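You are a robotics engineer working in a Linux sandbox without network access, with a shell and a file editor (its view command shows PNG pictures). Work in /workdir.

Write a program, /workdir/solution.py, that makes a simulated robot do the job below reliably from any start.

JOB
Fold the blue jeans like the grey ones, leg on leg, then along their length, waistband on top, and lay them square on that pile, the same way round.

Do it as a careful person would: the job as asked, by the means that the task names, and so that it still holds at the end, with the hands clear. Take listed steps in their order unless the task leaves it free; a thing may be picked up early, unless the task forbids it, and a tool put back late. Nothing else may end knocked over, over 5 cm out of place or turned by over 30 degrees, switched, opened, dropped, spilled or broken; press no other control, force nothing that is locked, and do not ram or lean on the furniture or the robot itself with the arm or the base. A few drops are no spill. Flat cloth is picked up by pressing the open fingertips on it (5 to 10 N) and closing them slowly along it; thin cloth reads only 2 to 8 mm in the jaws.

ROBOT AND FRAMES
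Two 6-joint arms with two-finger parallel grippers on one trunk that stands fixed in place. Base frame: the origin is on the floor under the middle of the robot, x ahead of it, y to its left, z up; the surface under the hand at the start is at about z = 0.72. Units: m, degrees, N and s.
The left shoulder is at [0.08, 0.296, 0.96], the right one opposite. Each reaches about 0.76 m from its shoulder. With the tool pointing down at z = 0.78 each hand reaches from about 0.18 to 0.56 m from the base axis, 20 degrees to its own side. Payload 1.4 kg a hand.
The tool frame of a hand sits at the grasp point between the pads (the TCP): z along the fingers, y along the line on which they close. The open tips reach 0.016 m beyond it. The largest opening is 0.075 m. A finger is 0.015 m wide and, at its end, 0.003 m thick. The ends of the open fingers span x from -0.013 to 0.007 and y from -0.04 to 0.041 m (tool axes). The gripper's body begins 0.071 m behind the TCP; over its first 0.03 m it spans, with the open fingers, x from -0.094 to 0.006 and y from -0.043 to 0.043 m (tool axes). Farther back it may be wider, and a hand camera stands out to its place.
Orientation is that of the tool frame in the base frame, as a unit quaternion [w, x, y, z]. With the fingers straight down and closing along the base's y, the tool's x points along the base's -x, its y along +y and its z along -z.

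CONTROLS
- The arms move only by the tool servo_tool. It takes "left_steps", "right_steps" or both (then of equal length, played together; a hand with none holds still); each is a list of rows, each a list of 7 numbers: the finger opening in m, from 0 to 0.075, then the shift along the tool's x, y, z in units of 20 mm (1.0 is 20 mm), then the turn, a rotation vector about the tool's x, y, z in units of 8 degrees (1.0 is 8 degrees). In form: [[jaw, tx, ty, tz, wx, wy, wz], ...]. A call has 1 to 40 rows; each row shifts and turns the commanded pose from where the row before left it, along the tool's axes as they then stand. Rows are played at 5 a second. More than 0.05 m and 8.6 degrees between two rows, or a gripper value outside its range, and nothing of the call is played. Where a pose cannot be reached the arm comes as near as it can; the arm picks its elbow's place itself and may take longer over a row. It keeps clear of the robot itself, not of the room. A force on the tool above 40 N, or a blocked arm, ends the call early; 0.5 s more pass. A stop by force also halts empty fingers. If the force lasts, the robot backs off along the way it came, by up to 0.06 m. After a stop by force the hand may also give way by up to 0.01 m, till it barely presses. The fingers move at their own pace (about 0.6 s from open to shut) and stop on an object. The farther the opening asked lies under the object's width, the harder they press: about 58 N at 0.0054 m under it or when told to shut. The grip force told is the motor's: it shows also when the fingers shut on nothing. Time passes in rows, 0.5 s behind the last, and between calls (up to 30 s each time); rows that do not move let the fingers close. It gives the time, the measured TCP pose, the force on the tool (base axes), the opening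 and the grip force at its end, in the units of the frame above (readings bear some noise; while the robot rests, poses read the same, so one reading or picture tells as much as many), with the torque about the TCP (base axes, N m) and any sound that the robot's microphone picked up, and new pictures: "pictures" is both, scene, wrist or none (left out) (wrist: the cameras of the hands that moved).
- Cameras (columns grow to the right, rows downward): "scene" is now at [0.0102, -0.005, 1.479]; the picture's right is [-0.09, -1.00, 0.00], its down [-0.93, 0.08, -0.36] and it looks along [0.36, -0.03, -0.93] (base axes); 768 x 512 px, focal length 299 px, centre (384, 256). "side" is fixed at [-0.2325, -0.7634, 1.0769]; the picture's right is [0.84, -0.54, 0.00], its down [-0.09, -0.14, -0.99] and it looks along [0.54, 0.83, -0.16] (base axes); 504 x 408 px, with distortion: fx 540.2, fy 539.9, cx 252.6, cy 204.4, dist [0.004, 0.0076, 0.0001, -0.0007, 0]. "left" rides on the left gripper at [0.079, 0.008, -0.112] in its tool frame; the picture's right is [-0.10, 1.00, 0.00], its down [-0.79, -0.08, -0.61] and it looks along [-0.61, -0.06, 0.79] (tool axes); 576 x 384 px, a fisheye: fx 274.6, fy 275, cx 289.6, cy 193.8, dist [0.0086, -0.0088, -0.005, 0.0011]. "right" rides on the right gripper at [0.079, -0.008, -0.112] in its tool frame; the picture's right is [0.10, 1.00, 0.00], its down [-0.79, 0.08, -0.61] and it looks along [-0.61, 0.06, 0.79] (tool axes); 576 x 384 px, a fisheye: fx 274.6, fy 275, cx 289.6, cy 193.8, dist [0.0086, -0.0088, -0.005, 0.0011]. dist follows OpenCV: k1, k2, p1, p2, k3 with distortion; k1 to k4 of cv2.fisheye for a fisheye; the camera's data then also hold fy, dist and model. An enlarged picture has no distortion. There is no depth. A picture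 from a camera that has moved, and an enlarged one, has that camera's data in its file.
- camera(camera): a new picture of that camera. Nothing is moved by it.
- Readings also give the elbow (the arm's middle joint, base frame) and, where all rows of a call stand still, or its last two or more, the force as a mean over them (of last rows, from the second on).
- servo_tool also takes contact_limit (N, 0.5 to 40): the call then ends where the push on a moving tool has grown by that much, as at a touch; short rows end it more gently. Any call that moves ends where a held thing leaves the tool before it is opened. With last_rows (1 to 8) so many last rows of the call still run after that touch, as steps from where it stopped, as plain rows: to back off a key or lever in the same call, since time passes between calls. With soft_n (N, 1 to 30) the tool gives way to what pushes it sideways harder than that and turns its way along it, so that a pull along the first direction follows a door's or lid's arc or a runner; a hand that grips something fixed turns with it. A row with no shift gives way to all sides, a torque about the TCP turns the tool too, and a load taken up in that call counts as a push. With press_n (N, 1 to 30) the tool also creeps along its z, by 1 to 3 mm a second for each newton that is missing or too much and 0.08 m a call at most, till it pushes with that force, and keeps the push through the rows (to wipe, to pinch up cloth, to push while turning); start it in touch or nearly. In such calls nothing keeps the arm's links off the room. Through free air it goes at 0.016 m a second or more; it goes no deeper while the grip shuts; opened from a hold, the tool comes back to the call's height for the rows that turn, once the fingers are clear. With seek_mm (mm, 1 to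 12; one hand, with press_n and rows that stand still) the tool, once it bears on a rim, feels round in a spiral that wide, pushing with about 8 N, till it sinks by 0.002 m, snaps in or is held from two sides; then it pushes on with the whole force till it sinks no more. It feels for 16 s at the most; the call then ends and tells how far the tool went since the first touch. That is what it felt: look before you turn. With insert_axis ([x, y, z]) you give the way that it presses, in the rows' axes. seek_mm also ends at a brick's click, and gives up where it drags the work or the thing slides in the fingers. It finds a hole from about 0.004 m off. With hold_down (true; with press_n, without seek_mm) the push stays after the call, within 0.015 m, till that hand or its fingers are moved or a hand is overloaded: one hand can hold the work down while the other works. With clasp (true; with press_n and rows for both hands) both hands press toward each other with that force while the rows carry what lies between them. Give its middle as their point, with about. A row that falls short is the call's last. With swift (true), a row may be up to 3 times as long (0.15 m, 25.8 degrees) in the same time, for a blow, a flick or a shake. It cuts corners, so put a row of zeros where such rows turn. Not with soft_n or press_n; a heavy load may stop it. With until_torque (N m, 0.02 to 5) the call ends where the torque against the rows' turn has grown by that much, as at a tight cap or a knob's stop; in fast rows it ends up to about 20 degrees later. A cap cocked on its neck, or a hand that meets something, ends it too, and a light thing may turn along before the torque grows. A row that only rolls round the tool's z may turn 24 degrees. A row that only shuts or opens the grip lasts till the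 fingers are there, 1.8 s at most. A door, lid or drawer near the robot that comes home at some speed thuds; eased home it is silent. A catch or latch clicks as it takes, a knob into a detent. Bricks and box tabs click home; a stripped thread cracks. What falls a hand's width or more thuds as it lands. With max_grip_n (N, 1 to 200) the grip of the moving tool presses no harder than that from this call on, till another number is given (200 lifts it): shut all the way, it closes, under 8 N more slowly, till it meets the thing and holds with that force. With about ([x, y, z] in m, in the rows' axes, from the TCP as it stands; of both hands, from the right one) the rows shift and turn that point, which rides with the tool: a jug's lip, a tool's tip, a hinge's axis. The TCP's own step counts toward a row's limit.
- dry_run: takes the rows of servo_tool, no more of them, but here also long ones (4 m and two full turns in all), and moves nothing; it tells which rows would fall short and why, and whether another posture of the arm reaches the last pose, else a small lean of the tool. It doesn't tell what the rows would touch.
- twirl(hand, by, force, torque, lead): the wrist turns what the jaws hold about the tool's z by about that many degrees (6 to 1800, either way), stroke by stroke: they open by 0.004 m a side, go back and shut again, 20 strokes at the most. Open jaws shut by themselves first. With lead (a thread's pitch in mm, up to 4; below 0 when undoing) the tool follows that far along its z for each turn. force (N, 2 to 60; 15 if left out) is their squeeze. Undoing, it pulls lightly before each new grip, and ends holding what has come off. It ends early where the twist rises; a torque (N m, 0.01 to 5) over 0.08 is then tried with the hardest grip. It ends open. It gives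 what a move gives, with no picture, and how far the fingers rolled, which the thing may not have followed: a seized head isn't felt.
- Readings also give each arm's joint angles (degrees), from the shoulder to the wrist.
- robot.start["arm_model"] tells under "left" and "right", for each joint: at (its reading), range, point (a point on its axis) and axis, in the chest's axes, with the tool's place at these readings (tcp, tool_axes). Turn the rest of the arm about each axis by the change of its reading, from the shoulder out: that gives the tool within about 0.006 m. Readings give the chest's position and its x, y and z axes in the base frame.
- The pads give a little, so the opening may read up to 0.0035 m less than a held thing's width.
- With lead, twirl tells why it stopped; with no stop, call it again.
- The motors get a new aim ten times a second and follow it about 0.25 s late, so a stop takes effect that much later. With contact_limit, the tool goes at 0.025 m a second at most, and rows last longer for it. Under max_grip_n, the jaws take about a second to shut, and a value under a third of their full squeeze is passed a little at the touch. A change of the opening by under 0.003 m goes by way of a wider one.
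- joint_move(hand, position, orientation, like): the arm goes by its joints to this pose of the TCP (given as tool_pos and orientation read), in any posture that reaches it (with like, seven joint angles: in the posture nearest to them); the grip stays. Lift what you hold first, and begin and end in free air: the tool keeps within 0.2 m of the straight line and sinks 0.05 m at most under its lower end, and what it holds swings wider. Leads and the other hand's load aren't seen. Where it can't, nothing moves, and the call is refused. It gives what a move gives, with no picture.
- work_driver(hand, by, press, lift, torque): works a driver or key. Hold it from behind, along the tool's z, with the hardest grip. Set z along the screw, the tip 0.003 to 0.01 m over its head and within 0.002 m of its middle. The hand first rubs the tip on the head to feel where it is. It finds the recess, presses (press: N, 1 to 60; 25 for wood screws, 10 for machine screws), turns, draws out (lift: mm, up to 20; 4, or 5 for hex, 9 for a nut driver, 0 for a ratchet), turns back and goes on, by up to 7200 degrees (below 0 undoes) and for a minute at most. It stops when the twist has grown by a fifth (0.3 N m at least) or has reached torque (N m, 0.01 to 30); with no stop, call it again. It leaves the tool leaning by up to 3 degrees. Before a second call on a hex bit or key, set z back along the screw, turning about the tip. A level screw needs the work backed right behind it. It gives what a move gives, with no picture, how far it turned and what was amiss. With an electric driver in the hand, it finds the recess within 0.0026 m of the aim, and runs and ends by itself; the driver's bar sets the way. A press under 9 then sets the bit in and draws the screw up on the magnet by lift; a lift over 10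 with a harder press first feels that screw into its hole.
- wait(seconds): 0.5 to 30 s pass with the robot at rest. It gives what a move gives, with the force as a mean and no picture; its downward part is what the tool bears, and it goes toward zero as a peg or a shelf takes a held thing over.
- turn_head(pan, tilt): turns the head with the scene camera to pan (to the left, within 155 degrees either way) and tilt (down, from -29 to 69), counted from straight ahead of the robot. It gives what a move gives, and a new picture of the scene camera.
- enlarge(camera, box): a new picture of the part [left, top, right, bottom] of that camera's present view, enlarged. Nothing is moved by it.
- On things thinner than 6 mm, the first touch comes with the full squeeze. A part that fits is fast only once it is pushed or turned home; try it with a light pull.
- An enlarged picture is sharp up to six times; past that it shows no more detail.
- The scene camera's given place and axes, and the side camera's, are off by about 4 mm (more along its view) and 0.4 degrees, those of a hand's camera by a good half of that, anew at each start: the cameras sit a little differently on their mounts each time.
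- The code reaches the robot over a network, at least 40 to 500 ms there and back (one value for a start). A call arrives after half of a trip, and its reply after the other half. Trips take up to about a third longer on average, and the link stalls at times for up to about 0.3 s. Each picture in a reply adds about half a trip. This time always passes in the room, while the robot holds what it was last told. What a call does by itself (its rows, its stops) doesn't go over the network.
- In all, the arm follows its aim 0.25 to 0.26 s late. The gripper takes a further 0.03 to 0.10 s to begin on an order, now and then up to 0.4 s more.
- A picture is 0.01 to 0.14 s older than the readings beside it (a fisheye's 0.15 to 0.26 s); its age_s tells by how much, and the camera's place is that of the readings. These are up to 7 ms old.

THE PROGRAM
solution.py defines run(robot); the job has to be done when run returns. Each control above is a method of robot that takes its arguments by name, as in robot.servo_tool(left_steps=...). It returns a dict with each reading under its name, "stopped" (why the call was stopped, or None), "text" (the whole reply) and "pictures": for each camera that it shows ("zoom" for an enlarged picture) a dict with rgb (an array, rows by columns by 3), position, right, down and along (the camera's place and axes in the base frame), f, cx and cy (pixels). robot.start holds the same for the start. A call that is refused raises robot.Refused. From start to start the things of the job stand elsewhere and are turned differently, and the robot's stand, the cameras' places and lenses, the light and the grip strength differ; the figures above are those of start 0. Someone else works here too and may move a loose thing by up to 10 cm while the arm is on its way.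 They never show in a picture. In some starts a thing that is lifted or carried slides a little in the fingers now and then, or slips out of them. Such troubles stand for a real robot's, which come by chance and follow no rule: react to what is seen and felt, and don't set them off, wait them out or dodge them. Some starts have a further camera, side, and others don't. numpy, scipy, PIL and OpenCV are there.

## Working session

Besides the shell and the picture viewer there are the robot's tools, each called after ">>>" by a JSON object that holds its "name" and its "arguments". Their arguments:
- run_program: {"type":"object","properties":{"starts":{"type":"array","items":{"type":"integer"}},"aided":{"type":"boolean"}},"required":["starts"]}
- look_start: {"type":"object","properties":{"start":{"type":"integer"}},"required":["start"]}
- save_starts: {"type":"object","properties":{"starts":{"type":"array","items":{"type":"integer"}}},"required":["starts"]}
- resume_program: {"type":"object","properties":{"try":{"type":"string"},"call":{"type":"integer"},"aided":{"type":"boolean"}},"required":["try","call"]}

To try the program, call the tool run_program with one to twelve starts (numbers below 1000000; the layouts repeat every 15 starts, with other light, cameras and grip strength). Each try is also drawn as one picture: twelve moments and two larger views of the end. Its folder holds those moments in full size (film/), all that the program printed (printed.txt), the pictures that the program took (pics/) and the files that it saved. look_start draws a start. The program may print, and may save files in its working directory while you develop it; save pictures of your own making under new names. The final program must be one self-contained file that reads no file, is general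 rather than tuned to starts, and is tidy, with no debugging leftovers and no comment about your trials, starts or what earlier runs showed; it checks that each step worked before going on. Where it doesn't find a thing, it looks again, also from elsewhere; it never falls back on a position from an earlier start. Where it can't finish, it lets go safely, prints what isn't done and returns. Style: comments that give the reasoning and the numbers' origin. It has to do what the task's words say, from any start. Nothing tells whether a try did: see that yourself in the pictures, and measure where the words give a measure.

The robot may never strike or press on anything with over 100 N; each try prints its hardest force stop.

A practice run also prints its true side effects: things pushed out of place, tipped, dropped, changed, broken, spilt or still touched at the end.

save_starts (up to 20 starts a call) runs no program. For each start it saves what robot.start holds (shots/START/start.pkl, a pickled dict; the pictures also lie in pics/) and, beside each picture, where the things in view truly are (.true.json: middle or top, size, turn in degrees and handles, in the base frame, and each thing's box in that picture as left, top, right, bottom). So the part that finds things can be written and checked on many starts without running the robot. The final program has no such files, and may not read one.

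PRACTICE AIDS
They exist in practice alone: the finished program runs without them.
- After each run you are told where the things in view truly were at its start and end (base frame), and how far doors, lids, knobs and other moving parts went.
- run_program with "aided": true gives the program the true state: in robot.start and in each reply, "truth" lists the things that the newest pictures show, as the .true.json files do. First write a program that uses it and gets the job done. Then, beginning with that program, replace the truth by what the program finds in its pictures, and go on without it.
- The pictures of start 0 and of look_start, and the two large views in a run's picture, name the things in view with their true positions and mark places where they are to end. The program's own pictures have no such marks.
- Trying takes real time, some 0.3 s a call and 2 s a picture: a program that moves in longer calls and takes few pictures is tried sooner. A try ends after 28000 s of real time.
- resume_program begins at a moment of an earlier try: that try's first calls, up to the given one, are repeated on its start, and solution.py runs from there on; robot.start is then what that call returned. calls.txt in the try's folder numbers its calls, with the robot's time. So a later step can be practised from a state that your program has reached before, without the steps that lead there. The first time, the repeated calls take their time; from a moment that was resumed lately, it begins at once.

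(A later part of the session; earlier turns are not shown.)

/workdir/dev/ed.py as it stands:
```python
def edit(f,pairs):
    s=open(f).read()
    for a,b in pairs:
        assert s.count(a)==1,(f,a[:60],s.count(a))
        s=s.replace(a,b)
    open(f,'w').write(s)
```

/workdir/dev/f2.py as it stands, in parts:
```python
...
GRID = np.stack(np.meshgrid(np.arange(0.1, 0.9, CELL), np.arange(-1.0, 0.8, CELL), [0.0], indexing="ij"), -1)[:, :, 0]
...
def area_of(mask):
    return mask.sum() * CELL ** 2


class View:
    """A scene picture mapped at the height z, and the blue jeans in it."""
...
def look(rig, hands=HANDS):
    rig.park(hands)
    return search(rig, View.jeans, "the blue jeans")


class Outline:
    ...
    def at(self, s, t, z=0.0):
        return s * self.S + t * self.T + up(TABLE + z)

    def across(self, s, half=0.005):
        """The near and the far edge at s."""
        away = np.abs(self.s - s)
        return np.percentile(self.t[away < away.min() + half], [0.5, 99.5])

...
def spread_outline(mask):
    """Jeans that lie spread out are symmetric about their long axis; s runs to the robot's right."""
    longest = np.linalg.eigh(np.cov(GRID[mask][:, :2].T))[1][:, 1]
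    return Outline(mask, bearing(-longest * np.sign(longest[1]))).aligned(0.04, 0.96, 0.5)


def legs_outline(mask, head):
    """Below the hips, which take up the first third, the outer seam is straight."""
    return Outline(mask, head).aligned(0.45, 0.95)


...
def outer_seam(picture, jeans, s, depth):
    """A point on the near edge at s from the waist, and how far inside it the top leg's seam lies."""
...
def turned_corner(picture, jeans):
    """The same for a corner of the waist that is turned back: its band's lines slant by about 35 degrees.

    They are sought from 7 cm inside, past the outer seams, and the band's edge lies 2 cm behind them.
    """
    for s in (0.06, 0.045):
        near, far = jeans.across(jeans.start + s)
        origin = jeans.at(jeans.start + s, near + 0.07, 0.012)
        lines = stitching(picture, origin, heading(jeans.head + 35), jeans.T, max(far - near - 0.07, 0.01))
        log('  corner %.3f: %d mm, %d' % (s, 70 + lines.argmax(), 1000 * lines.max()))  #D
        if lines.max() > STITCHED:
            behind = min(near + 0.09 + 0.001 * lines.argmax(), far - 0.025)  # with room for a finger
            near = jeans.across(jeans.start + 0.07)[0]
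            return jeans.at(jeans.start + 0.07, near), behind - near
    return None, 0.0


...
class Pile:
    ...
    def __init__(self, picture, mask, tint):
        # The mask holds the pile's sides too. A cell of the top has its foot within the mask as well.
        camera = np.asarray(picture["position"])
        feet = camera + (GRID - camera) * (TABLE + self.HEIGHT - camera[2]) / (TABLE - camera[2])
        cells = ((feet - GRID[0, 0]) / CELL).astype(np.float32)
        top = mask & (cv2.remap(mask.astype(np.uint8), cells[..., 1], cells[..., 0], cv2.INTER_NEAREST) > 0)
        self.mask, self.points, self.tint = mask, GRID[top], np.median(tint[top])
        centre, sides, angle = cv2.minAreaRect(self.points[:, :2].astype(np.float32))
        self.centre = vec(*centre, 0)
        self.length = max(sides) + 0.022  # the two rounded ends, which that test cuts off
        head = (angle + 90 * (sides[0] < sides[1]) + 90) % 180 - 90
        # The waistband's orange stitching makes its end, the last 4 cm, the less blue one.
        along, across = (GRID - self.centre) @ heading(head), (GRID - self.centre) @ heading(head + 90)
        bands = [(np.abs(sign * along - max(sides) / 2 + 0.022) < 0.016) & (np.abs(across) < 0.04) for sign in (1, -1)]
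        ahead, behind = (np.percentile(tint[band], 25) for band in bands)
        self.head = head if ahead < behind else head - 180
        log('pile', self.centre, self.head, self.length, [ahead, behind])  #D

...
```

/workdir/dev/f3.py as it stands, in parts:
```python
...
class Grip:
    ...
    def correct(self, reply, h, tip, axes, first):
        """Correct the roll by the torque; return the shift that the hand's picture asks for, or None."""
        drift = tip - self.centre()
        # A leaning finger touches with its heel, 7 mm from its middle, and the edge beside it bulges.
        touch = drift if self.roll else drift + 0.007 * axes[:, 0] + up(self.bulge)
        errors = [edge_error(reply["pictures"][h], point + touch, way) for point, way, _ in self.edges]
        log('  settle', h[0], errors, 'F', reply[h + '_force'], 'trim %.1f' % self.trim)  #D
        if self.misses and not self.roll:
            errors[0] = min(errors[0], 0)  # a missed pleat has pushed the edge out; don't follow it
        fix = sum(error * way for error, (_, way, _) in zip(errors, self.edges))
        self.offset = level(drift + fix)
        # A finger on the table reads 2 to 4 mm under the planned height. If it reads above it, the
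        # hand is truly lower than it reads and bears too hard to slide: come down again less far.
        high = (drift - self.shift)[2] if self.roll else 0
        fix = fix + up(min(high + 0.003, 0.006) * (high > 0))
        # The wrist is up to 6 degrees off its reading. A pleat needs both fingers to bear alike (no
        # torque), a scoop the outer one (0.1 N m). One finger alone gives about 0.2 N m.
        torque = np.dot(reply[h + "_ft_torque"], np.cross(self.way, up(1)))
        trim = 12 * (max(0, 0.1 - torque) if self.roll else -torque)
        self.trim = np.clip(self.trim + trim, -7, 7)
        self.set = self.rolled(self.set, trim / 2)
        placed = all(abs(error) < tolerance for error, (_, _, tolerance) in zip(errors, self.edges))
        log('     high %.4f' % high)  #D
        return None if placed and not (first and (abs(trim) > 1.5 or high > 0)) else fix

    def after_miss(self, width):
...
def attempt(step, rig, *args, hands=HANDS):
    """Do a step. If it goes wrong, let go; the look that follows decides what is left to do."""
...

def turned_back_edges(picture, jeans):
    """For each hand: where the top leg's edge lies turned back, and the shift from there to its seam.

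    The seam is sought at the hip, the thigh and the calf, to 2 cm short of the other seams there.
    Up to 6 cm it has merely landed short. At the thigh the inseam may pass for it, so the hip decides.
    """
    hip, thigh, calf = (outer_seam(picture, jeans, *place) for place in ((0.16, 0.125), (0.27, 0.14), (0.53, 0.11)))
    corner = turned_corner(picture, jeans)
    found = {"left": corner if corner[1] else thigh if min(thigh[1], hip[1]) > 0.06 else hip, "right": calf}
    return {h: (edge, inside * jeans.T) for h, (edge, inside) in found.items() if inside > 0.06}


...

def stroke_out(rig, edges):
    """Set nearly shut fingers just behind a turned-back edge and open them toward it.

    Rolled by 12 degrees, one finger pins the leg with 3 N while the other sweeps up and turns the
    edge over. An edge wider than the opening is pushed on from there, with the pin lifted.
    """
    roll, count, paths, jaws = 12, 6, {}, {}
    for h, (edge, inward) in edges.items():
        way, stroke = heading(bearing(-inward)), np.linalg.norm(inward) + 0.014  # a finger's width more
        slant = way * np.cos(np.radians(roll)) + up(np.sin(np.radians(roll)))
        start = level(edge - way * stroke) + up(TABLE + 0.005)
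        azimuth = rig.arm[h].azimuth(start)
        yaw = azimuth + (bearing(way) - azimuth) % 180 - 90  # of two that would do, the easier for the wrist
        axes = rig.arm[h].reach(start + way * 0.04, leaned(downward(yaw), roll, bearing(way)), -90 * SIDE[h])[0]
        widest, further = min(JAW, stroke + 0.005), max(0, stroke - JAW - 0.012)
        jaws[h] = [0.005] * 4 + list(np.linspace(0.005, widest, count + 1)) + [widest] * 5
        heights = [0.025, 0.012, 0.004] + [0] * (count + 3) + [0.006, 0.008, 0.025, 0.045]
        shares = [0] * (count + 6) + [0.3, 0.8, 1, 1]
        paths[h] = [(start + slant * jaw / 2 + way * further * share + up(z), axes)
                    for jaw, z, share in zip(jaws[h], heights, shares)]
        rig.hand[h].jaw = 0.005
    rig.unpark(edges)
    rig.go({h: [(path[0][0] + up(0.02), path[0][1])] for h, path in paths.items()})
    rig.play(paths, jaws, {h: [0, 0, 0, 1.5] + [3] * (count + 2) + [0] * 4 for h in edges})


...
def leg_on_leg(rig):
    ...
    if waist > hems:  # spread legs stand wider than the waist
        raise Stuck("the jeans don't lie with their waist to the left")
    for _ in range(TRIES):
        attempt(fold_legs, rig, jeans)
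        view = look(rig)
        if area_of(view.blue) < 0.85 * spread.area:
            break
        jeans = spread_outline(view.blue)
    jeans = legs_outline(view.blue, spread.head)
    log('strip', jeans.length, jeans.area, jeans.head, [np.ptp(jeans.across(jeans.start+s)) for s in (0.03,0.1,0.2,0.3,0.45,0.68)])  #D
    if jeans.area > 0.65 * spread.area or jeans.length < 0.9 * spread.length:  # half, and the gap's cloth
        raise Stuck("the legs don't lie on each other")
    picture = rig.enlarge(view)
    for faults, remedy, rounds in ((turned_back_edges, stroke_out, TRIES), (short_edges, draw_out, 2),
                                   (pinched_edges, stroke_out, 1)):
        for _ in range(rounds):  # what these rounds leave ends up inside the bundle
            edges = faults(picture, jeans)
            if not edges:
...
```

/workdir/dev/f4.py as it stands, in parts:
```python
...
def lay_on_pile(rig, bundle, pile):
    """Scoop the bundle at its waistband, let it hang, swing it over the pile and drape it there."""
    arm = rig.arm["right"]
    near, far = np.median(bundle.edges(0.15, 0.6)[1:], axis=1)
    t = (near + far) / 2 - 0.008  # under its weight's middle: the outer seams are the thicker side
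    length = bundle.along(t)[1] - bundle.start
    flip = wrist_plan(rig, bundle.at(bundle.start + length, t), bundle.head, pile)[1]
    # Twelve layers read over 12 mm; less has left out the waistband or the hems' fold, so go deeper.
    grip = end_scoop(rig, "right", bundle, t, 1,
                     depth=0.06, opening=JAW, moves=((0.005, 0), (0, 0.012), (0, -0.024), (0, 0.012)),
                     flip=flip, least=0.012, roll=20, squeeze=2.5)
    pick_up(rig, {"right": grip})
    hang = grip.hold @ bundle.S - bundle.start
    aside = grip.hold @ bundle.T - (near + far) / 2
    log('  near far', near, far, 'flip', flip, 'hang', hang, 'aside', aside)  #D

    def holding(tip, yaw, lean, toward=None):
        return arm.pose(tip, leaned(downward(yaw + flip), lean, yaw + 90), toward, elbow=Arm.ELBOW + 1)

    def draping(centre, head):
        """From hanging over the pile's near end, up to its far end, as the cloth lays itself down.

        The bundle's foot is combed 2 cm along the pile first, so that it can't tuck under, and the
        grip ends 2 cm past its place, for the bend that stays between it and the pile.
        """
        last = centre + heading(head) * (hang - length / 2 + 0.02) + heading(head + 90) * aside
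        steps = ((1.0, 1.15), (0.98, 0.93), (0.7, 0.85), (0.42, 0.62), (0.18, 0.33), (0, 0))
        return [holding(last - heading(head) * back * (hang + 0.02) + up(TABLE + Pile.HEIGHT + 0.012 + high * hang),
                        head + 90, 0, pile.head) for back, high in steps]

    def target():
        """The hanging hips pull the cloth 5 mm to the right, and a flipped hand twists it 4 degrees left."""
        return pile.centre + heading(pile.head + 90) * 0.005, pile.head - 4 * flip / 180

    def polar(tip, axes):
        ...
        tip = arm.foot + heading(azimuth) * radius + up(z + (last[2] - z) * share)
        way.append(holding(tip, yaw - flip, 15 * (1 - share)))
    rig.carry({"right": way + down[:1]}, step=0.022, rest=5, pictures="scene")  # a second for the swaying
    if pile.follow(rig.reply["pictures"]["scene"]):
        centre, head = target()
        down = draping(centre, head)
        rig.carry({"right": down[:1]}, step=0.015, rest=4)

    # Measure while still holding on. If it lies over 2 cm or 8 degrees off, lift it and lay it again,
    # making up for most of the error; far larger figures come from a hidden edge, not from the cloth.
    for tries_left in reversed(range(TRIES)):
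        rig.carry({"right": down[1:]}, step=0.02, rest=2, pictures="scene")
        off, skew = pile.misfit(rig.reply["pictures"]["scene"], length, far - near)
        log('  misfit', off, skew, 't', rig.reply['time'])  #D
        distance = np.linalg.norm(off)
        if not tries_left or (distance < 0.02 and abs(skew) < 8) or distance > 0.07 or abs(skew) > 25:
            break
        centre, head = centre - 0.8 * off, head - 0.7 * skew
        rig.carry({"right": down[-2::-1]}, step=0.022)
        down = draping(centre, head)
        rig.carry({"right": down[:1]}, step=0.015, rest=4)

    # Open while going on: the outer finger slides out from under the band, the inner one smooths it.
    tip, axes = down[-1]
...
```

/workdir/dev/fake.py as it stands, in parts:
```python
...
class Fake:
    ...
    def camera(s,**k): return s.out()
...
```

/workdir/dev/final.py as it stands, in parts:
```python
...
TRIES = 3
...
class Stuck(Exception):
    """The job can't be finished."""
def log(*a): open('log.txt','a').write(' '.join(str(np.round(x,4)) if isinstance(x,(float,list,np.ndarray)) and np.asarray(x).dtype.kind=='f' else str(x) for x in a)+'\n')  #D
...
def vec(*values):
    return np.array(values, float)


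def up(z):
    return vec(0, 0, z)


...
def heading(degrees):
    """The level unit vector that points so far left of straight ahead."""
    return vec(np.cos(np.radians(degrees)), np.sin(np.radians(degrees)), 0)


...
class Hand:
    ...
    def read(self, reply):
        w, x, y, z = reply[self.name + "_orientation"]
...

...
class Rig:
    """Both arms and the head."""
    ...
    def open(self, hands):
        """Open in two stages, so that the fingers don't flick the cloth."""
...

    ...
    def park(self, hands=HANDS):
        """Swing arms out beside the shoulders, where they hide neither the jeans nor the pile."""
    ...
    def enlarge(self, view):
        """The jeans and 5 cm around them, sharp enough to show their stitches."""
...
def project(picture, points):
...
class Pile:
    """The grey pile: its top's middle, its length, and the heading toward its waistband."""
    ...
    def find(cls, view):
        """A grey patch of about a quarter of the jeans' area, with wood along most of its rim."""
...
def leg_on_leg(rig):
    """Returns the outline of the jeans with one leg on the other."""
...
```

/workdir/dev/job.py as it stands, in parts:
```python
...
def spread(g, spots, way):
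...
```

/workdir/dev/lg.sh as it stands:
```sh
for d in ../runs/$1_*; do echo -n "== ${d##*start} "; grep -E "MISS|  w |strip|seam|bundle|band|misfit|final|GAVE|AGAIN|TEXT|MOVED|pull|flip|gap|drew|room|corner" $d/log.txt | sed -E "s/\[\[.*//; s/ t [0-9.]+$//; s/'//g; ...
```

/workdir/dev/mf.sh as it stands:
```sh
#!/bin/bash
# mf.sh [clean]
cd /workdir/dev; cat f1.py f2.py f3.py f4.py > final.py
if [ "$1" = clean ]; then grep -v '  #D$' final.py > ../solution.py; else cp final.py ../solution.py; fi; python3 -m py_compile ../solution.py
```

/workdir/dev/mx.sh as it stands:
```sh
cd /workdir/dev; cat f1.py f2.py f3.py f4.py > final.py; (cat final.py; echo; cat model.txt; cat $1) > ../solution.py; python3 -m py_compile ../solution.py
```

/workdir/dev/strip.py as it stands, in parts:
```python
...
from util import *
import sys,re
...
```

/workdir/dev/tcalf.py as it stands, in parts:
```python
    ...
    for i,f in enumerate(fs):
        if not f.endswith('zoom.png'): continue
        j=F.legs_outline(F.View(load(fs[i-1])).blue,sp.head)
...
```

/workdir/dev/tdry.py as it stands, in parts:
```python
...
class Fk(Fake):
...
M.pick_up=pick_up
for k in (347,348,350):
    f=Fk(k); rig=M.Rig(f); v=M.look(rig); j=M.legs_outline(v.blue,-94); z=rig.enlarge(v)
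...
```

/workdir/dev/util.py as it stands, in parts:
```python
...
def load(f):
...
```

View /workdir/pics/m.png

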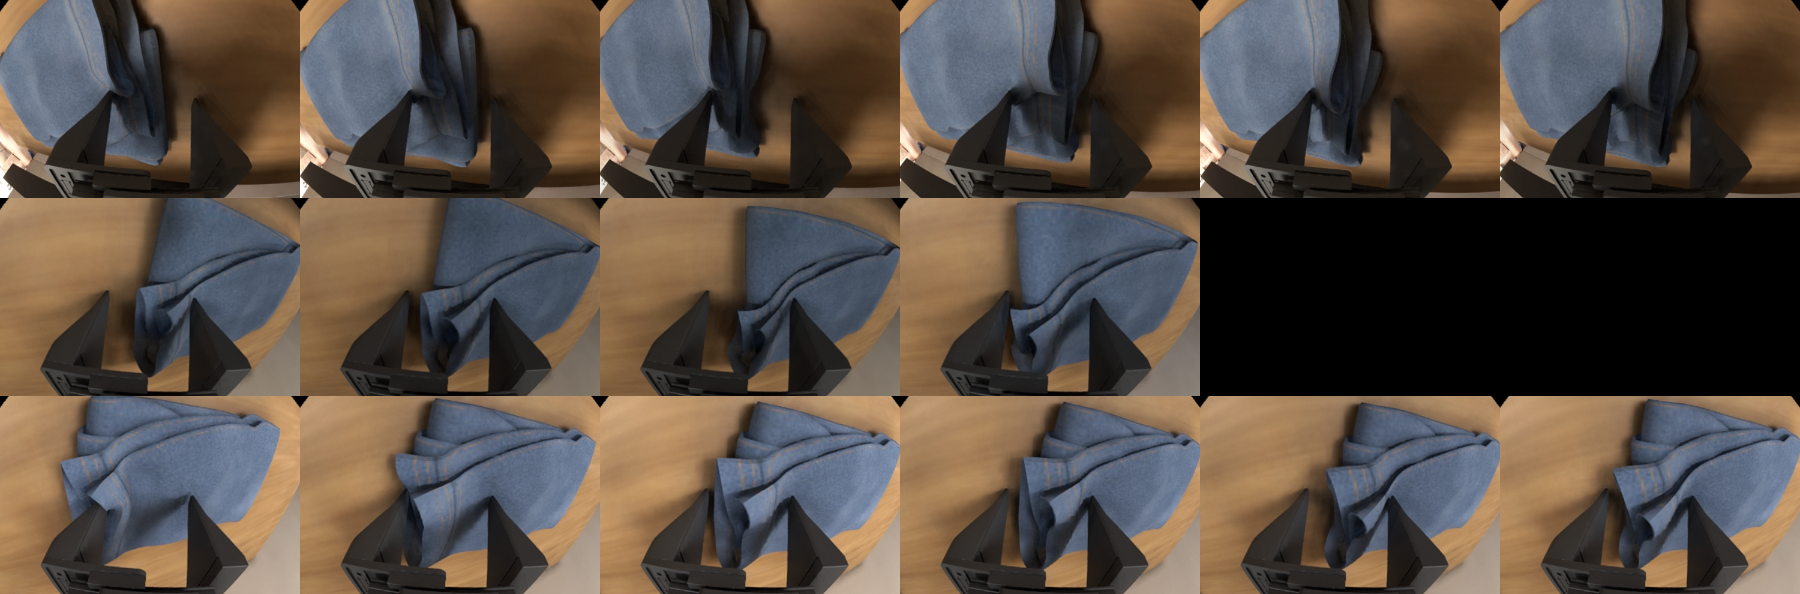

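```bash
cd /workdir/dev; mkdir -p bak52; cp f?.py bak52/; python3 - <<'E'
from ed import edit
s=open('f3.py').read()
a=s.index('def turned_back_edges('); b=s.index('def stroke_out(')
s=s[:a]+'''class Legs:
    """A close look at the jeans leg on leg.

    Each method lists the places with one kind of flaw: for the hand on that side, a point on the near
    edge and the shift from there to the top leg's outer seam.
    """

    # Places from the waist, and how far in the seam is sought there: to 2 cm short of the other seams.
    HIP, THIGH, CALF = (0.16, 0.125), (0.27, 0.14), (0.54, 0.11)

    def __init__(self, rig, view, spread):
        self.outline, self.picture = legs_outline(view.blue, spread.head), rig.enlarge(view)
        self.hip, self.thigh, self.calf = (outer_seam(self.picture, self.outline, *place)
                                           for place in (self.HIP, self.THIGH, self.CALF))
        # A calf that merely lies short sticks out as far on the other side. The rest is turned back.
        one_leg = area_of(np.abs(spread.s - spread.start - self.CALF[0]) < 0.02) / 0.04 / 2
        sticks_out = np.ptp(self.outline.across(self.outline.start + self.CALF[0])) - one_leg
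        self.calf_turned = self.calf[1] - max(sticks_out, 0) > 0.025
        jeans = self.outline  #D
        log('strip', jeans.length, jeans.area, jeans.head, sticks_out)  #D

    def shifts(self, **found):
        return {h: (seam[0], seam[1] * self.outline.T) for h, seam in found.items() if seam}

    def turned_back(self):
        """Up to 6 cm the hip has merely landed short. At the thigh the inseam may pass for the seam."""
        widest = self.thigh if self.thigh[1] > 0.06 else self.hip
        return self.shifts(left=turned_corner(self.picture, self.outline) or (self.hip[1] > 0.06 and widest),
                           right=self.calf_turned and self.calf)

    def short(self):
        """Over 2.5 cm short, where the stitches of a leg in place lie up to 1 cm inside the edge."""
        thigh = outer_seam(self.picture, self.outline, self.THIGH[0], 0.08)
        return self.shifts(left=thigh[1] > 0.025 and thigh,
                           right=self.calf[1] > 0.025 and not self.calf_turned and self.calf)

    def pinched(self):
        """What the fingers held has not turned over with the leg.

        It lies back by twice the grip's depth and bend: 6.5 cm below the band, 9 cm across the hem's corner.
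        """
        jeans = self.outline
        pleat = jeans.at(jeans.start + 0.08, jeans.across(jeans.start + 0.08)[0])
        corner = jeans.at(jeans.end - 0.01, jeans.across(jeans.end - 0.02)[0] + min(self.calf[1], 0.02))
        return {"left": (pleat, 0.065 * jeans.T), "right": (corner, 0.09 * heading(jeans.head + 125))}


'''+s[b:]
a=s.index('    jeans = legs_outline(view.blue, spread.head)\n    log(')
s=s[:a]+'''    legs = Legs(rig, view, spread)
    if legs.outline.area > 0.65 * spread.area or legs.outline.length < 0.9 * spread.length:  # ideally 0.5 and 1
        raise Stuck("the legs don't lie on each other")
    for flaws, remedy, rounds in ((Legs.turned_back, stroke_out, TRIES), (Legs.short, draw_out, 2),
                                  (Legs.pinched, stroke_out, 1)):
        for _ in range(rounds):  # what these rounds leave ends up inside the bundle
            edges = flaws(legs)
            if not edges:
                break
            log('  drew' + flaws.__name__, list(edges))  #D
            attempt(remedy, rig, edges)
            legs = Legs(rig, look(rig), spread)
    return legs.outline


'''
open('f3.py','w').write(s)
edit('f2.py',[
('''    return None, 0.0
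''','''    return None
'''),
('''    """The same for a corner of the waist that is turned back: its band's lines slant by about 35 degrees.
''','''    """The same for the waist's corner, if it is turned back: its band's lines then slant by about 35 degrees.
'''),
('''        self.centre = vec(*centre, 0)
        self.length = max(sides) + 0.022  # the two rounded ends, which that test cuts off
        head = (angle + 90 * (sides[0] < sides[1]) + 90) % 180 - 90
''','''        head = (angle + 90 * (sides[0] < sides[1]) + 90) % 180 - 90
        # That test cuts off the rounded ends: 6 mm of the far one, 16 mm of the one that faces the camera.
        centre = vec(*centre, 0)
        self.centre, self.length = centre - 0.005 * heading(head), max(sides) + 0.022
'''),
('''        along, across = (GRID - self.centre) @ heading(head), (GRID - self.centre) @ heading(head + 90)
''','''        along, across = (GRID - centre) @ heading(head), (GRID - centre) @ heading(head + 90)
'''),
])
edit('f4.py',[
('# Twelve layers read over 12 mm;','# Twelve layers read over 11 mm;'),('least=0.012,','least=0.011,'),
('''        grip ends 2 cm past its place, for the bend that stays between it and the pile.''','''        grip ends 23 mm past its place, for the bend that stays between it and the pile.'''),
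('(hang - length / 2 + 0.02)','(hang - length / 2 + 0.023)'),
('''        """The hanging hips pull the cloth 5 mm to the right, and a flipped hand twists it 4 degrees left."""
        return pile.centre + heading(pile.head + 90) * 0.005, pile.head - 4 * flip / 180
''','''        """Where to aim: a flipped hand twists the cloth 4 degrees to the left."""
        return pile.centre, pile.head - 4 * flip / 180
'''),
('If it lies over 2 cm or 8 degrees off,','If it lies over 16 mm or 7 degrees off,'),
('(distance < 0.02 and abs(skew) < 8)','(distance < 0.016 and abs(skew) < 7)'),
])
E
./mf.sh; python3 - <<'E'
s=open('/workdir/dev/tdry.py').read()
s=s[:s.index('for k in (347')]+'''for k in (347,348,349,350):
    f=Fk(k); rig=M.Rig(f); sp=M.spread_outline(M.View(load(f'/workdir/runs/047_start{k}/pics/004_scene.png')).blue); L=M.Legs(rig,M.look(rig),sp)
    for a,b in ((M.Legs.turned_back,M.stroke_out),(M.Legs.short,M.draw_out),(M.Legs.pinched,M.stroke_out)):
        e=a(L)
        if e: b(rig,e)
        print(k,a.__name__,{h:(x[0][:2].round(3).tolist(),x[1][:2].round(3).tolist()) for h,x in e.items()}); rig.park()
'''
open('/workdir/dev/tdry.py','w').write(s)
E
python3 tdry.py; python3 - <<'E'
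import glob,re,numpy as np
num=lambda l:[float(x) for x in re.findall(r'-?\d+\.\d*',l)]
R={'l':[],'r':[]}
for d in sorted(sum([glob.glob(f'../runs/{r}_*') for r in ('043','044','045','046','052')],[])):
    last={}; n={'l':0,'r':0}
    for l in open(d+'/log.txt'):
        if l.startswith('  settle'): last[l[9]]=num(l); n[l[9]]+=1
        if l.startswith('  w '):
            w=num(l)
            for h,x in zip('lr',w):
                if x<0.05: R[h].append([int(d[-3:])%15,n[h],last[h][0]*1000,last[h][1]*1000,last[h][4],last[h][5],x*1000])
            break
np.set_printoptions(precision=1,suppress=True,linewidth=200)
for h in R:
    a=np.array(R[h]); ok=a[:,-1]>=2.8
    print(h,len(a),ok.sum(),'(layout,n,edge,end,Fz,trim,w) ok',a[ok].mean(0),a[ok].std(0),'miss',a[~ok].mean(0),a[~ok].std(0)); print(a[~ok])
E
```

```text
347 turned_back {'left': ([0.28, 0.063], [0.103, -0.01]), 'right': ([0.234, -0.314], [0.061, -0.006])}
347 short {}
347 pinched {'left': ([0.308, 0.141], [0.065, -0.006]), 'right': ([0.237, -0.476], [0.078, 0.044])}
348 turned_back {}
348 short {'left': ([0.293, 0.123], [0.047, -0.004]), 'right': ([0.274, -0.146], [0.035, -0.003])}
348 pinched {'left': ([0.346, 0.309], [0.065, -0.006]), 'right': ([0.277, -0.308], [0.078, 0.044])}
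349 turned_back {'left': ([0.262, 0.23], [0.118, -0.009]), 'right': ([0.246, -0.039], [0.046, -0.004])}
349 short {}
349 pinched {'left': ([0.318, 0.417], [0.065, -0.005]), 'right': ([0.251, -0.206], [0.078, 0.046])}
350 turned_back {}
350 short {'left': ([0.222, 0.059], [0.04, -0.005]), 'right': ([0.199, -0.21], [0.032, -0.004])}
350 pinched {'left': ([0.278, 0.244], [0.065, -0.007]), 'right': ([0.201, -0.376], [0.079, 0.043])}
l 60 37 (layout,n,edge,end,Fz,trim,w) ok [ 6.6  2.3 -0.6 -1.3  9.9 -1.1  4.6] [4.  0.6 1.9 3.3 1.3 1.7 1.4] miss [ 7.2  2.2  0.3 -0.7  9.1 -1.2  1.7] [4.2 0.7 2.6 2.6 1.9 1.7 0.7]
[[13.   2.  -2.5  2.   7.  -1.3  1.3]
 [ 2.   2.   0.5 -5.5  9.3  2.4  2.7]
 [ 7.   2.  -3.  -4.5  7.2 -1.9  2. ]
 [ 8.   2.   2.5 -1.5 13.7 -2.1  2. ]
 [10.   1.   3.5  6.  11.8  0.   2.2]
 [11.   2.  -0.5  1.  10.2  1.6  2.2]
 [ 1.   3.  -2.  -2.   6.8 -1.9  1.7]
 [ 7.   3.  -1.5 -0.5  8.2 -3.4  0.2]
 [ 8.   3.   2.   0.5 13.3 -4.8  2. ]
 [10.   3.   0.5 -2.   9.4  0.4  1.3]
 [ 3.   3.   0.   0.  10.5  0.6  1.2]
 [ 8.   4.   8.   1.  11.2 -4.2  2.1]
 [ 6.   2.  -2.  -2.   8.4  0.3  1.9]
 [ 7.   2.  -3.  -1.5  7.7 -1.2  0. ]
 [ 9.   2.   1.  -3.5  8.2 -1.4  0. ]
 [13.   1.   3.5  0.   7.2  0.   1.9]
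 [ 1.   2.  -1.5 -1.   8.3 -1.7  2.3]
 [13.   2.   3.5 -0.5  7.9 -1.2  2. ]
 [14.   1.   1.   3.5  8.4  0.   2.2]
 [ 0.   2.  -1.5 -5.   8.7 -1.7  2.6]
 [ 1.   2.   0.5  1.5  7.9 -1.4  2.3]
 [ 4.   3.  -2.5 -2.  10.4 -1.8  1.9]
 [ 9.   2.   0.5  0.5  8.5 -2.7  1.2]]
r 60 46 (layout,n,edge,end,Fz,trim,w) ok [ 6.8  2.  -0.8  0.4  9.5  0.5  4.7] [4.  0.5 1.8 2.7 1.6 1.2 1.2] miss [ 6.9  2.3 -1.2 -0.2  8.6  0.9  1.8] [4.4 0.7 2.4 2.6 1.7 1.  0.5]
[[ 2.   4.  -8.  -0.5 11.5  1.2  2.3]
 [12.   2.  -1.5 -3.5  8.4  1.9  2. ]
 [13.   2.  -1.5 -2.5 10.2  2.   2. ]
 [ 0.   2.  -0.5  0.   9.1  0.4  2.2]
 [ 8.   2.   0.  -5.5  6.4 -0.4  2. ]
 [ 8.   1.   3.   0.   6.7  0.   1.7]
 [ 3.   3.  -2.5  0.5  9.7  1.   2. ]
 [ 8.   2.  -3.5  2.5  8.2  0.6  1.9]
 [10.   2.  -2.   3.5  8.9 -0.4  1.9]
 [14.   2.   1.   4.   8.2  2.5  0. ]
 [ 1.   2.  -1.   2.  10.6  1.3  2.3]
 [ 3.   3.   1.  -0.5  9.7  0.6  1.9]
 [ 7.   2.  -0.5 -3.   8.2  2.4  1.5]
 [ 8.   3.  -1.   0.5  5.1 -0.2  2. ]]
```

```bash
cd /workdir/dev; cat > x3.py <<'E'


_run=run
def run(robot):
    if 'truth' not in robot.start: return _run(robot)
    global seam_pleat
    sp=seam_pleat
    def seam_pleat(*a):
        g=sp(*a); g.force=g.squeeze=6; return g
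    leg_on_leg(Rig(robot))
E
bash mx.sh x3.py
```

```text
(no output)
```

>>> {"name": "run_program", "arguments": {"starts": [337,339,340,343,344,346,358,359,361,363,368,369], "aided": true}}

```text
start 337: the program ran to its end; ended at 106 s after 52 calls; force stops 0; side effects: none; picture: runs/053_start337/film.png
truly, at the start (base frame, m): blue jeans middle [0.417, -0.048, 0.724]
truly, at the end (base frame, m): blue jeans middle [0.305, -0.039, 0.727]; folded grey jeans middle [0.364, -0.58, 0.76], turned -100.0 degrees; folded grey jeans middle [0.372, -0.581, 0.733], turned -103.0 degrees

start 339: the program ran to its end; ended at 73 s after 33 calls; force stops 0; side effects: none; picture: runs/053_start339/film.png
truly, at the start (base frame, m): blue jeans middle [0.452, -0.012, 0.724]
truly, at the end (base frame, m): blue jeans middle [0.333, -0.012, 0.726]; folded grey jeans middle [0.381, -0.554, 0.76], turned -91.0 degrees; folded grey jeans middle [0.389, -0.553, 0.733], turned -94.0 degrees

start 340: the program ran to its end; ended at 80 s after 38 calls; force stops 0; side effects: none; picture: runs/053_start340/film.png
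truly, at the start (base frame, m): blue jeans middle [0.417, 0.023, 0.724]
truly, at the end (base frame, m): blue jeans middle [0.3, 0.035, 0.727]; folded grey jeans middle [0.405, -0.505, 0.76], turned -108.0 degrees; folded grey jeans middle [0.413, -0.507, 0.733], turned -110.0 degrees; gold baseball topper middle [0.191, -0.952, 0.763], turned 45.0 degrees

start 343: the program ran to its end; ended at 53 s after 26 calls; force stops 0; side effects: none; picture: runs/053_start343/film.png
truly, at the start (base frame, m): blue jeans middle [0.417, 0.023, 0.724]; folded grey jeans middle [0.382, -0.49, 0.76], turned -81.0 degrees; folded grey jeans middle [0.39, -0.488, 0.733], turned -83.0 degrees
truly, at the end (base frame, m): blue jeans middle [0.303, 0.029, 0.727]; folded grey jeans middle [0.382, -0.49, 0.76], turned -81.0 degrees; folded grey jeans middle [0.39, -0.488, 0.733], turned -83.0 degrees

start 344: the program ran to its end; ended at 79 s after 32 calls; force stops 0; side effects: none; picture: runs/053_start344/film.png
truly, at the start (base frame, m): blue jeans middle [0.452, -0.083, 0.724]
truly, at the end (base frame, m): blue jeans middle [0.345, -0.073, 0.726]; folded grey jeans middle [0.394, -0.619, 0.76], turned -93.0 degrees; folded grey jeans middle [0.402, -0.618, 0.733], turned -95.0 degrees

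start 346: the program ran to its end; ended at 98 s after 39 calls; force stops 0; side effects: none; picture: runs/053_start346/film.png
truly, at the start (base frame, m): blue jeans middle [0.417, 0.023, 0.724]
truly, at the end (base frame, m): blue jeans middle [0.305, 0.021, 0.727]; folded grey jeans middle [0.349, -0.503, 0.76], turned -76.0 degrees; folded grey jeans middle [0.357, -0.5, 0.733], turned -79.0 degrees; gold baseball topper middle [0.191, -0.952, 0.763], turned 45.0 degrees

start 358: the program ran to its end; ended at 85 s after 32 calls; force stops 0; side effects: none; picture: runs/053_start358/film.png
truly, at the start (base frame, m): blue jeans middle [0.417, 0.023, 0.724]
truly, at the end (base frame, m): blue jeans middle [0.303, 0.03, 0.726]; folded grey jeans middle [0.382, -0.49, 0.76], turned -81.0 degrees; folded grey jeans middle [0.39, -0.488, 0.733], turned -83.0 degrees

start 359: the program ran to its end; ended at 58 s after 26 calls; force stops 0; side effects: none; picture: runs/053_start359/film.png
truly, at the start (base frame, m): blue jeans middle [0.452, -0.083, 0.724]
truly, at the end (base frame, m): blue jeans middle [0.337, -0.072, 0.726]; folded grey jeans middle [0.394, -0.619, 0.76], turned -93.0 degrees; folded grey jeans middle [0.402, -0.618, 0.733], turned -95.0 degrees

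start 361: the program ran to its end; ended at 153 s after 66 calls; force stops 0; side effects: none; picture: runs/053_start361/film.png
truly, at the start (base frame, m): blue jeans middle [0.417, 0.023, 0.724]
truly, at the end (base frame, m): blue jeans middle [0.297, 0.03, 0.727]; folded grey jeans middle [0.349, -0.503, 0.76], turned -76.0 degrees; folded grey jeans middle [0.357, -0.5, 0.733], turned -79.0 degrees; gold baseball topper middle [0.191, -0.952, 0.763], turned 45.0 degrees

start 363: the program ran to its end; ended at 98 s after 43 calls; force stops 0; side effects: none; picture: runs/053_start363/film.png
truly, at the start (base frame, m): blue jeans middle [0.487, 0.023, 0.724]; folded grey jeans middle [0.408, -0.523, 0.76], turned -92.0 degrees; folded grey jeans middle [0.416, -0.522, 0.733], turned -95.0 degrees
truly, at the end (base frame, m): blue jeans middle [0.377, 0.037, 0.727]; folded grey jeans middle [0.408, -0.523, 0.76], turned -92.0 degrees; folded grey jeans middle [0.416, -0.522, 0.733], turned -95.0 degrees

start 368: the program ran to its end; ended at 93 s after 36 calls; force stops 0; side effects: none; picture: runs/053_start368/film.png
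truly, at the start (base frame, m): blue jeans middle [0.523, 0.059, 0.724]
truly, at the end (base frame, m): blue jeans middle [0.416, 0.071, 0.727]; gold baseball topper middle [0.297, -0.917, 0.763], turned 45.0 degrees

start 369: the program ran to its end; ended at 69 s after 33 calls; force stops 0; side effects: none; picture: runs/053_start369/film.png
truly, at the start (base frame, m): blue jeans middle [0.452, -0.012, 0.724]
truly, at the end (base frame, m): blue jeans middle [0.341, -0.005, 0.726]; folded grey jeans middle [0.381, -0.554, 0.76], turned -91.0 degrees; folded grey jeans middle [0.389, -0.553, 0.733], turned -94.0 degrees
```

```bash
cd /workdir/dev; bash lg.sh 053 | sed -E 's/ corner [^;]*;//g; s/drew//g' | cut -c1-700; python3 strip.py 053 -1
```

```text
== 337  w [L, R] [0.0018 0.0033]; MISS [L]; w [L] [0.0048]; 5:17; 11:39; 33:81;strip 0.7135 0.1105; 11:39; short [R]; w [R] [0.0003]; MISS [R]; w [R] [0.0023];  R 0.031; 3:4; 0:0; 22:96;strip 0.7125 0.1108; 0:0; pinched [L, R]; 94:1; 126:1; 21:94;strip 0.7097 0.1113;
== 339  w [L, R] [0. 0.0036]; MISS [L]; w [L] [0.0049]; 2:2; 3:1; 18:125;strip 0.7151 0.1122; 3:1; pinched [L, R]; 43:1; 3:0; 17:129;strip 0.712 0.1123;
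== 340  w [L, R] [0.0076 0.0049]; 35:66; 27:66; 15:116;strip 0.7208 0.1113; 27:66; short [L]; w [L] [0.0021];  L 0.037; 3:3; 8:38; 6:45;strip 0.7175 0.1064; 8:38; pinched [L, R]; 41:2; 8:60; 5:46;strip 0.7115 0.1062;
== 343  w [L, R] [0.003 0.0031]; 16:75; 9:62; 11:116;strip 0.7247 0.1086; 9:62; pinched [L, R]; 10:63; 8:39; 8:84;strip 0.7175 0.1081;
== 344  w [L, R] [0.0057 0.0059]; 85:85; 106:95; 48:69;strip 0.7218 0.1065; turned_back [L, R]; 18:2; 17:1; 10:101;strip 0.7192 0.1133; 17:1; pinched [L, R]; 21:1; 49:1; 11:109;strip 0.7171 0.1133;
== 346  w [L, R] [0.0022 0.0024]; MISS [L, R]; w [L, R] [0.0053 0.0032]; 77:38; 103:84; 61:69;strip 0.7272 0.1065; turned_back [L, R]; 18:1; 98:0; 7:55;strip 0.7253 0.1101; 31:0; pinched [L, R]; 0:0; 30:0; 4:42;strip 0.7216 0.1115;
== 358  w [L, R] [0.0054 0.0059]; 85:73; 99:82; 35:58;strip 0.7196 0.1058; turned_back [L, R]; 75:0; 125:1; 15:126;strip 0.7159 0.1112; 54:0; pinched [L, R]; 76:1; 112:0; 16:131;strip 0.7117 0.111;
== 359  w [L, R] [0.0036 0.0052]; 23:0; 3:0; 3:26;strip 0.7184 0.113; 3:0; pinched [L, R]; 81:0; 2:1; 3:22;strip 0.7156 0.1131;
== 361  w [L, R] [0.0037 0.0055]; 47:48; 48:62; 40:69;strip 0.7217 0.1114; turned_back [R]; 40:46; 48:58; 34:52;strip 0.7224 0.1118; turned_back [R]; 40:47; 48:60; 32:47;strip 0.7226 0.1118; turned_back [R]; 47:45; 48:63; 31:53;strip 0.7227 0.1119; 48:63; short [L, R]; w [L, R] [0. 0.0001]; MISS [L, R]; w [L, R] [0.0021 0.0001]; MISS [R]; w [R] [0.0026];  L 0.058;  R 0.028; 19:0; 5:13; 15:70;strip 0.7203 0.1088; 5:13; pinched [L, R]; 20:1; 6:22; 14:82;strip 0.7186 0.1089;
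== 363  w [L, R] [0.004 0.0043]; 42:61; 34:93; 15:115;strip 0.7214 0.1131; 34:93; short [L]; w [L] [0.0001]; MISS [L]; w [L] [0.0019];  L 0.044; 5:37; 4:24; 5:51;strip 0.7189 0.1086; 4:24; pinched [L, R]; 5:31; 3:21; 4:25;strip 0.7154 0.1087;
== 368  w [L, R] [0.0043 0.0035]; 101:75; 117:85; 44:107;strip 0.7257 0.1074; turned_back [L, R]; 91:1; 10:3; 3:19;strip 0.7225 0.109; 10:3; pinched [L, R]; 85:2; 12:2; 3:33;strip 0.6908 0.1069;
== 369  w [L, R] [0. 0.0033]; MISS [L]; w [L] [0.0077]; 24:1; 5:27; 20:128;strip 0.7228 0.112; 5:27; pinched [L, R]; 2:1; 5:16; 19:127;strip 0.719 0.1119;
```

View /workdir/pics/m.png

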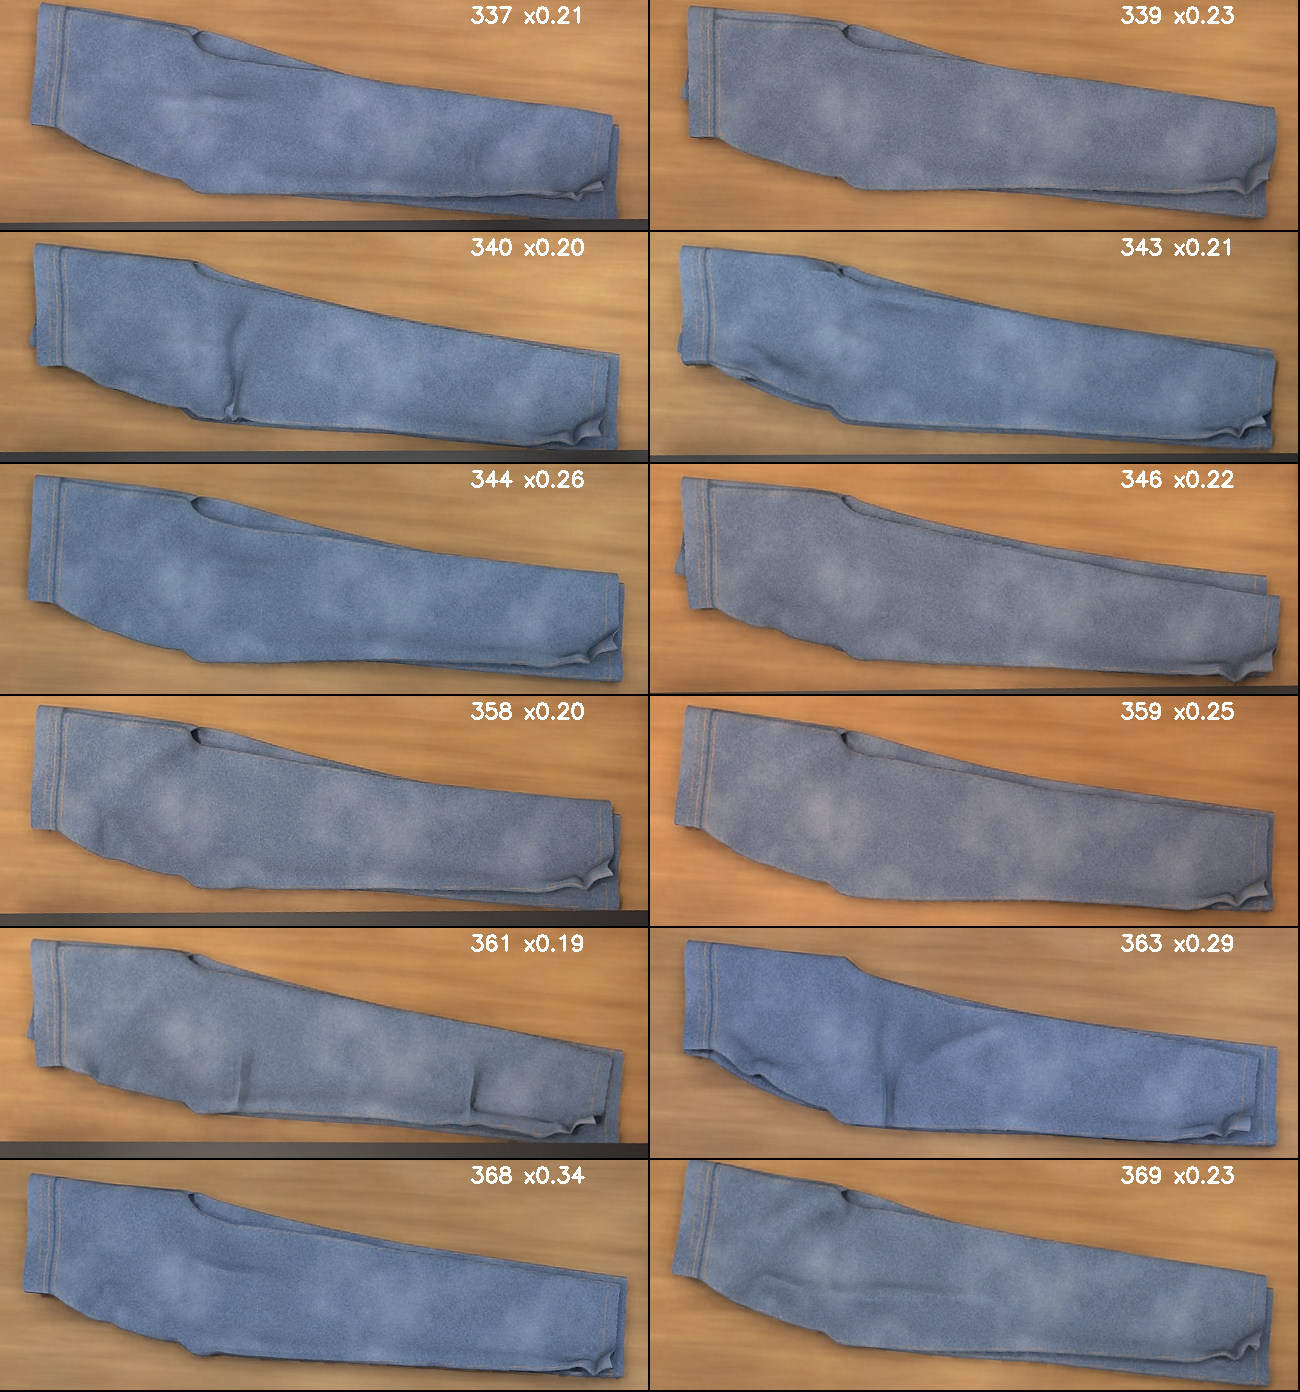

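```bash
cd /workdir/dev; cat > tmask.py <<'E'
from util import *
import sys,final as F
ims=[]
for t,idx in (('053_start368',-1),('052_start368',-2),('052_start368',-1)):
    fs=sorted(glob.glob(f'/workdir/runs/{t}/pics/*.png')); f=[fs[i-1] for i,f in enumerate(fs) if f.endswith('zoom.png')][idx]
    p=load(f); v=F.View(p); print(v.wood,v.denim-v.wood)
    px=F.project(p,F.GRID+F.up(0.728)).astype(np.float32)-0.5; a=cv2.remap(p['rgb'],px[...,0],px[...,1],cv2.INTER_LINEAR)
    b=cv2.applyColorMap(np.clip(np.nan_to_num(v.tint-v.wood-0.5)/0.7*255,0,255).astype(np.uint8),cv2.COLORMAP_JET)[...,::-1]
    a[v.blue&~cv2.erode(v.blue.astype(np.uint8),np.ones((3,3))).astype(bool)]=255
    ims.append(np.hstack([x[60:310,200:750][::-1,::-1] for x in (a,b)]))
Image.fromarray(cv2.resize(np.vstack(ims),None,fx=1.4,fy=1.4)).save('/workdir/pics/m.png')
for d in sorted(glob.glob('/workdir/runs/04[7]_*')+glob.glob('/workdir/runs/05[23]_*')):
    v=F.View(load(d+'/pics/004_scene.png')); P=F.Pile.find(v)
    print(d[-3:],'%.2f %.2f %.2f'%(v.wood,v.denim-v.wood,P.tint-v.wood),end=' | ')
E
python3 tmask.py
```

```text
-0.5996769 0.9712292
-0.5960333 0.9649836
-0.59323895 0.96638894
345 -0.69 0.99 0.73 | 347 -0.79 1.01 0.76 | 348 -0.77 1.00 0.74 | 349 -0.71 0.99 0.73 | 350 -0.77 0.99 0.74 | 351 -0.77 0.96 0.70 | 352 -0.69 1.00 0.74 | 353 -0.64 0.99 0.73 | 354 -0.71 1.00 0.74 | 355 -0.77 1.00 0.74 | 356 -0.69 1.00 0.74 | 357 -0.74 1.00 0.75 | 358 -0.80 1.00 0.73 | 359 -0.89 0.99 0.72 | 360 -0.72 1.00 0.74 | 361 -0.80 1.01 0.74 | 362 -0.69 0.98 0.73 | 363 -0.61 0.99 0.73 | 364 -0.76 0.99 0.72 | 365 -0.79 0.99 0.73 | 366 -0.84 0.99 0.73 | 367 -0.73 0.98 0.73 | 368 -0.59 0.95 0.71 | 369 -0.72 1.00 0.74 | Traceback (most recent call last):
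  File "/workdir/dev/tmask.py", line 13, in <module>
    v=F.View(load(d+'/pics/004_scene.png')); P=F.Pile.find(v)
             ~~~~^^^^^^^^^^^^^^^^^^^^^^^^^
  File "/workdir/dev/util.py", line 7, in load
    d=json.load(open(f+'.json'))
                ~~~~^^^^^^^^^^^
FileNotFoundError: [Errno 2] No such file or directory: '/workdir/runs/053_start337/pics/004_scene.json'
```

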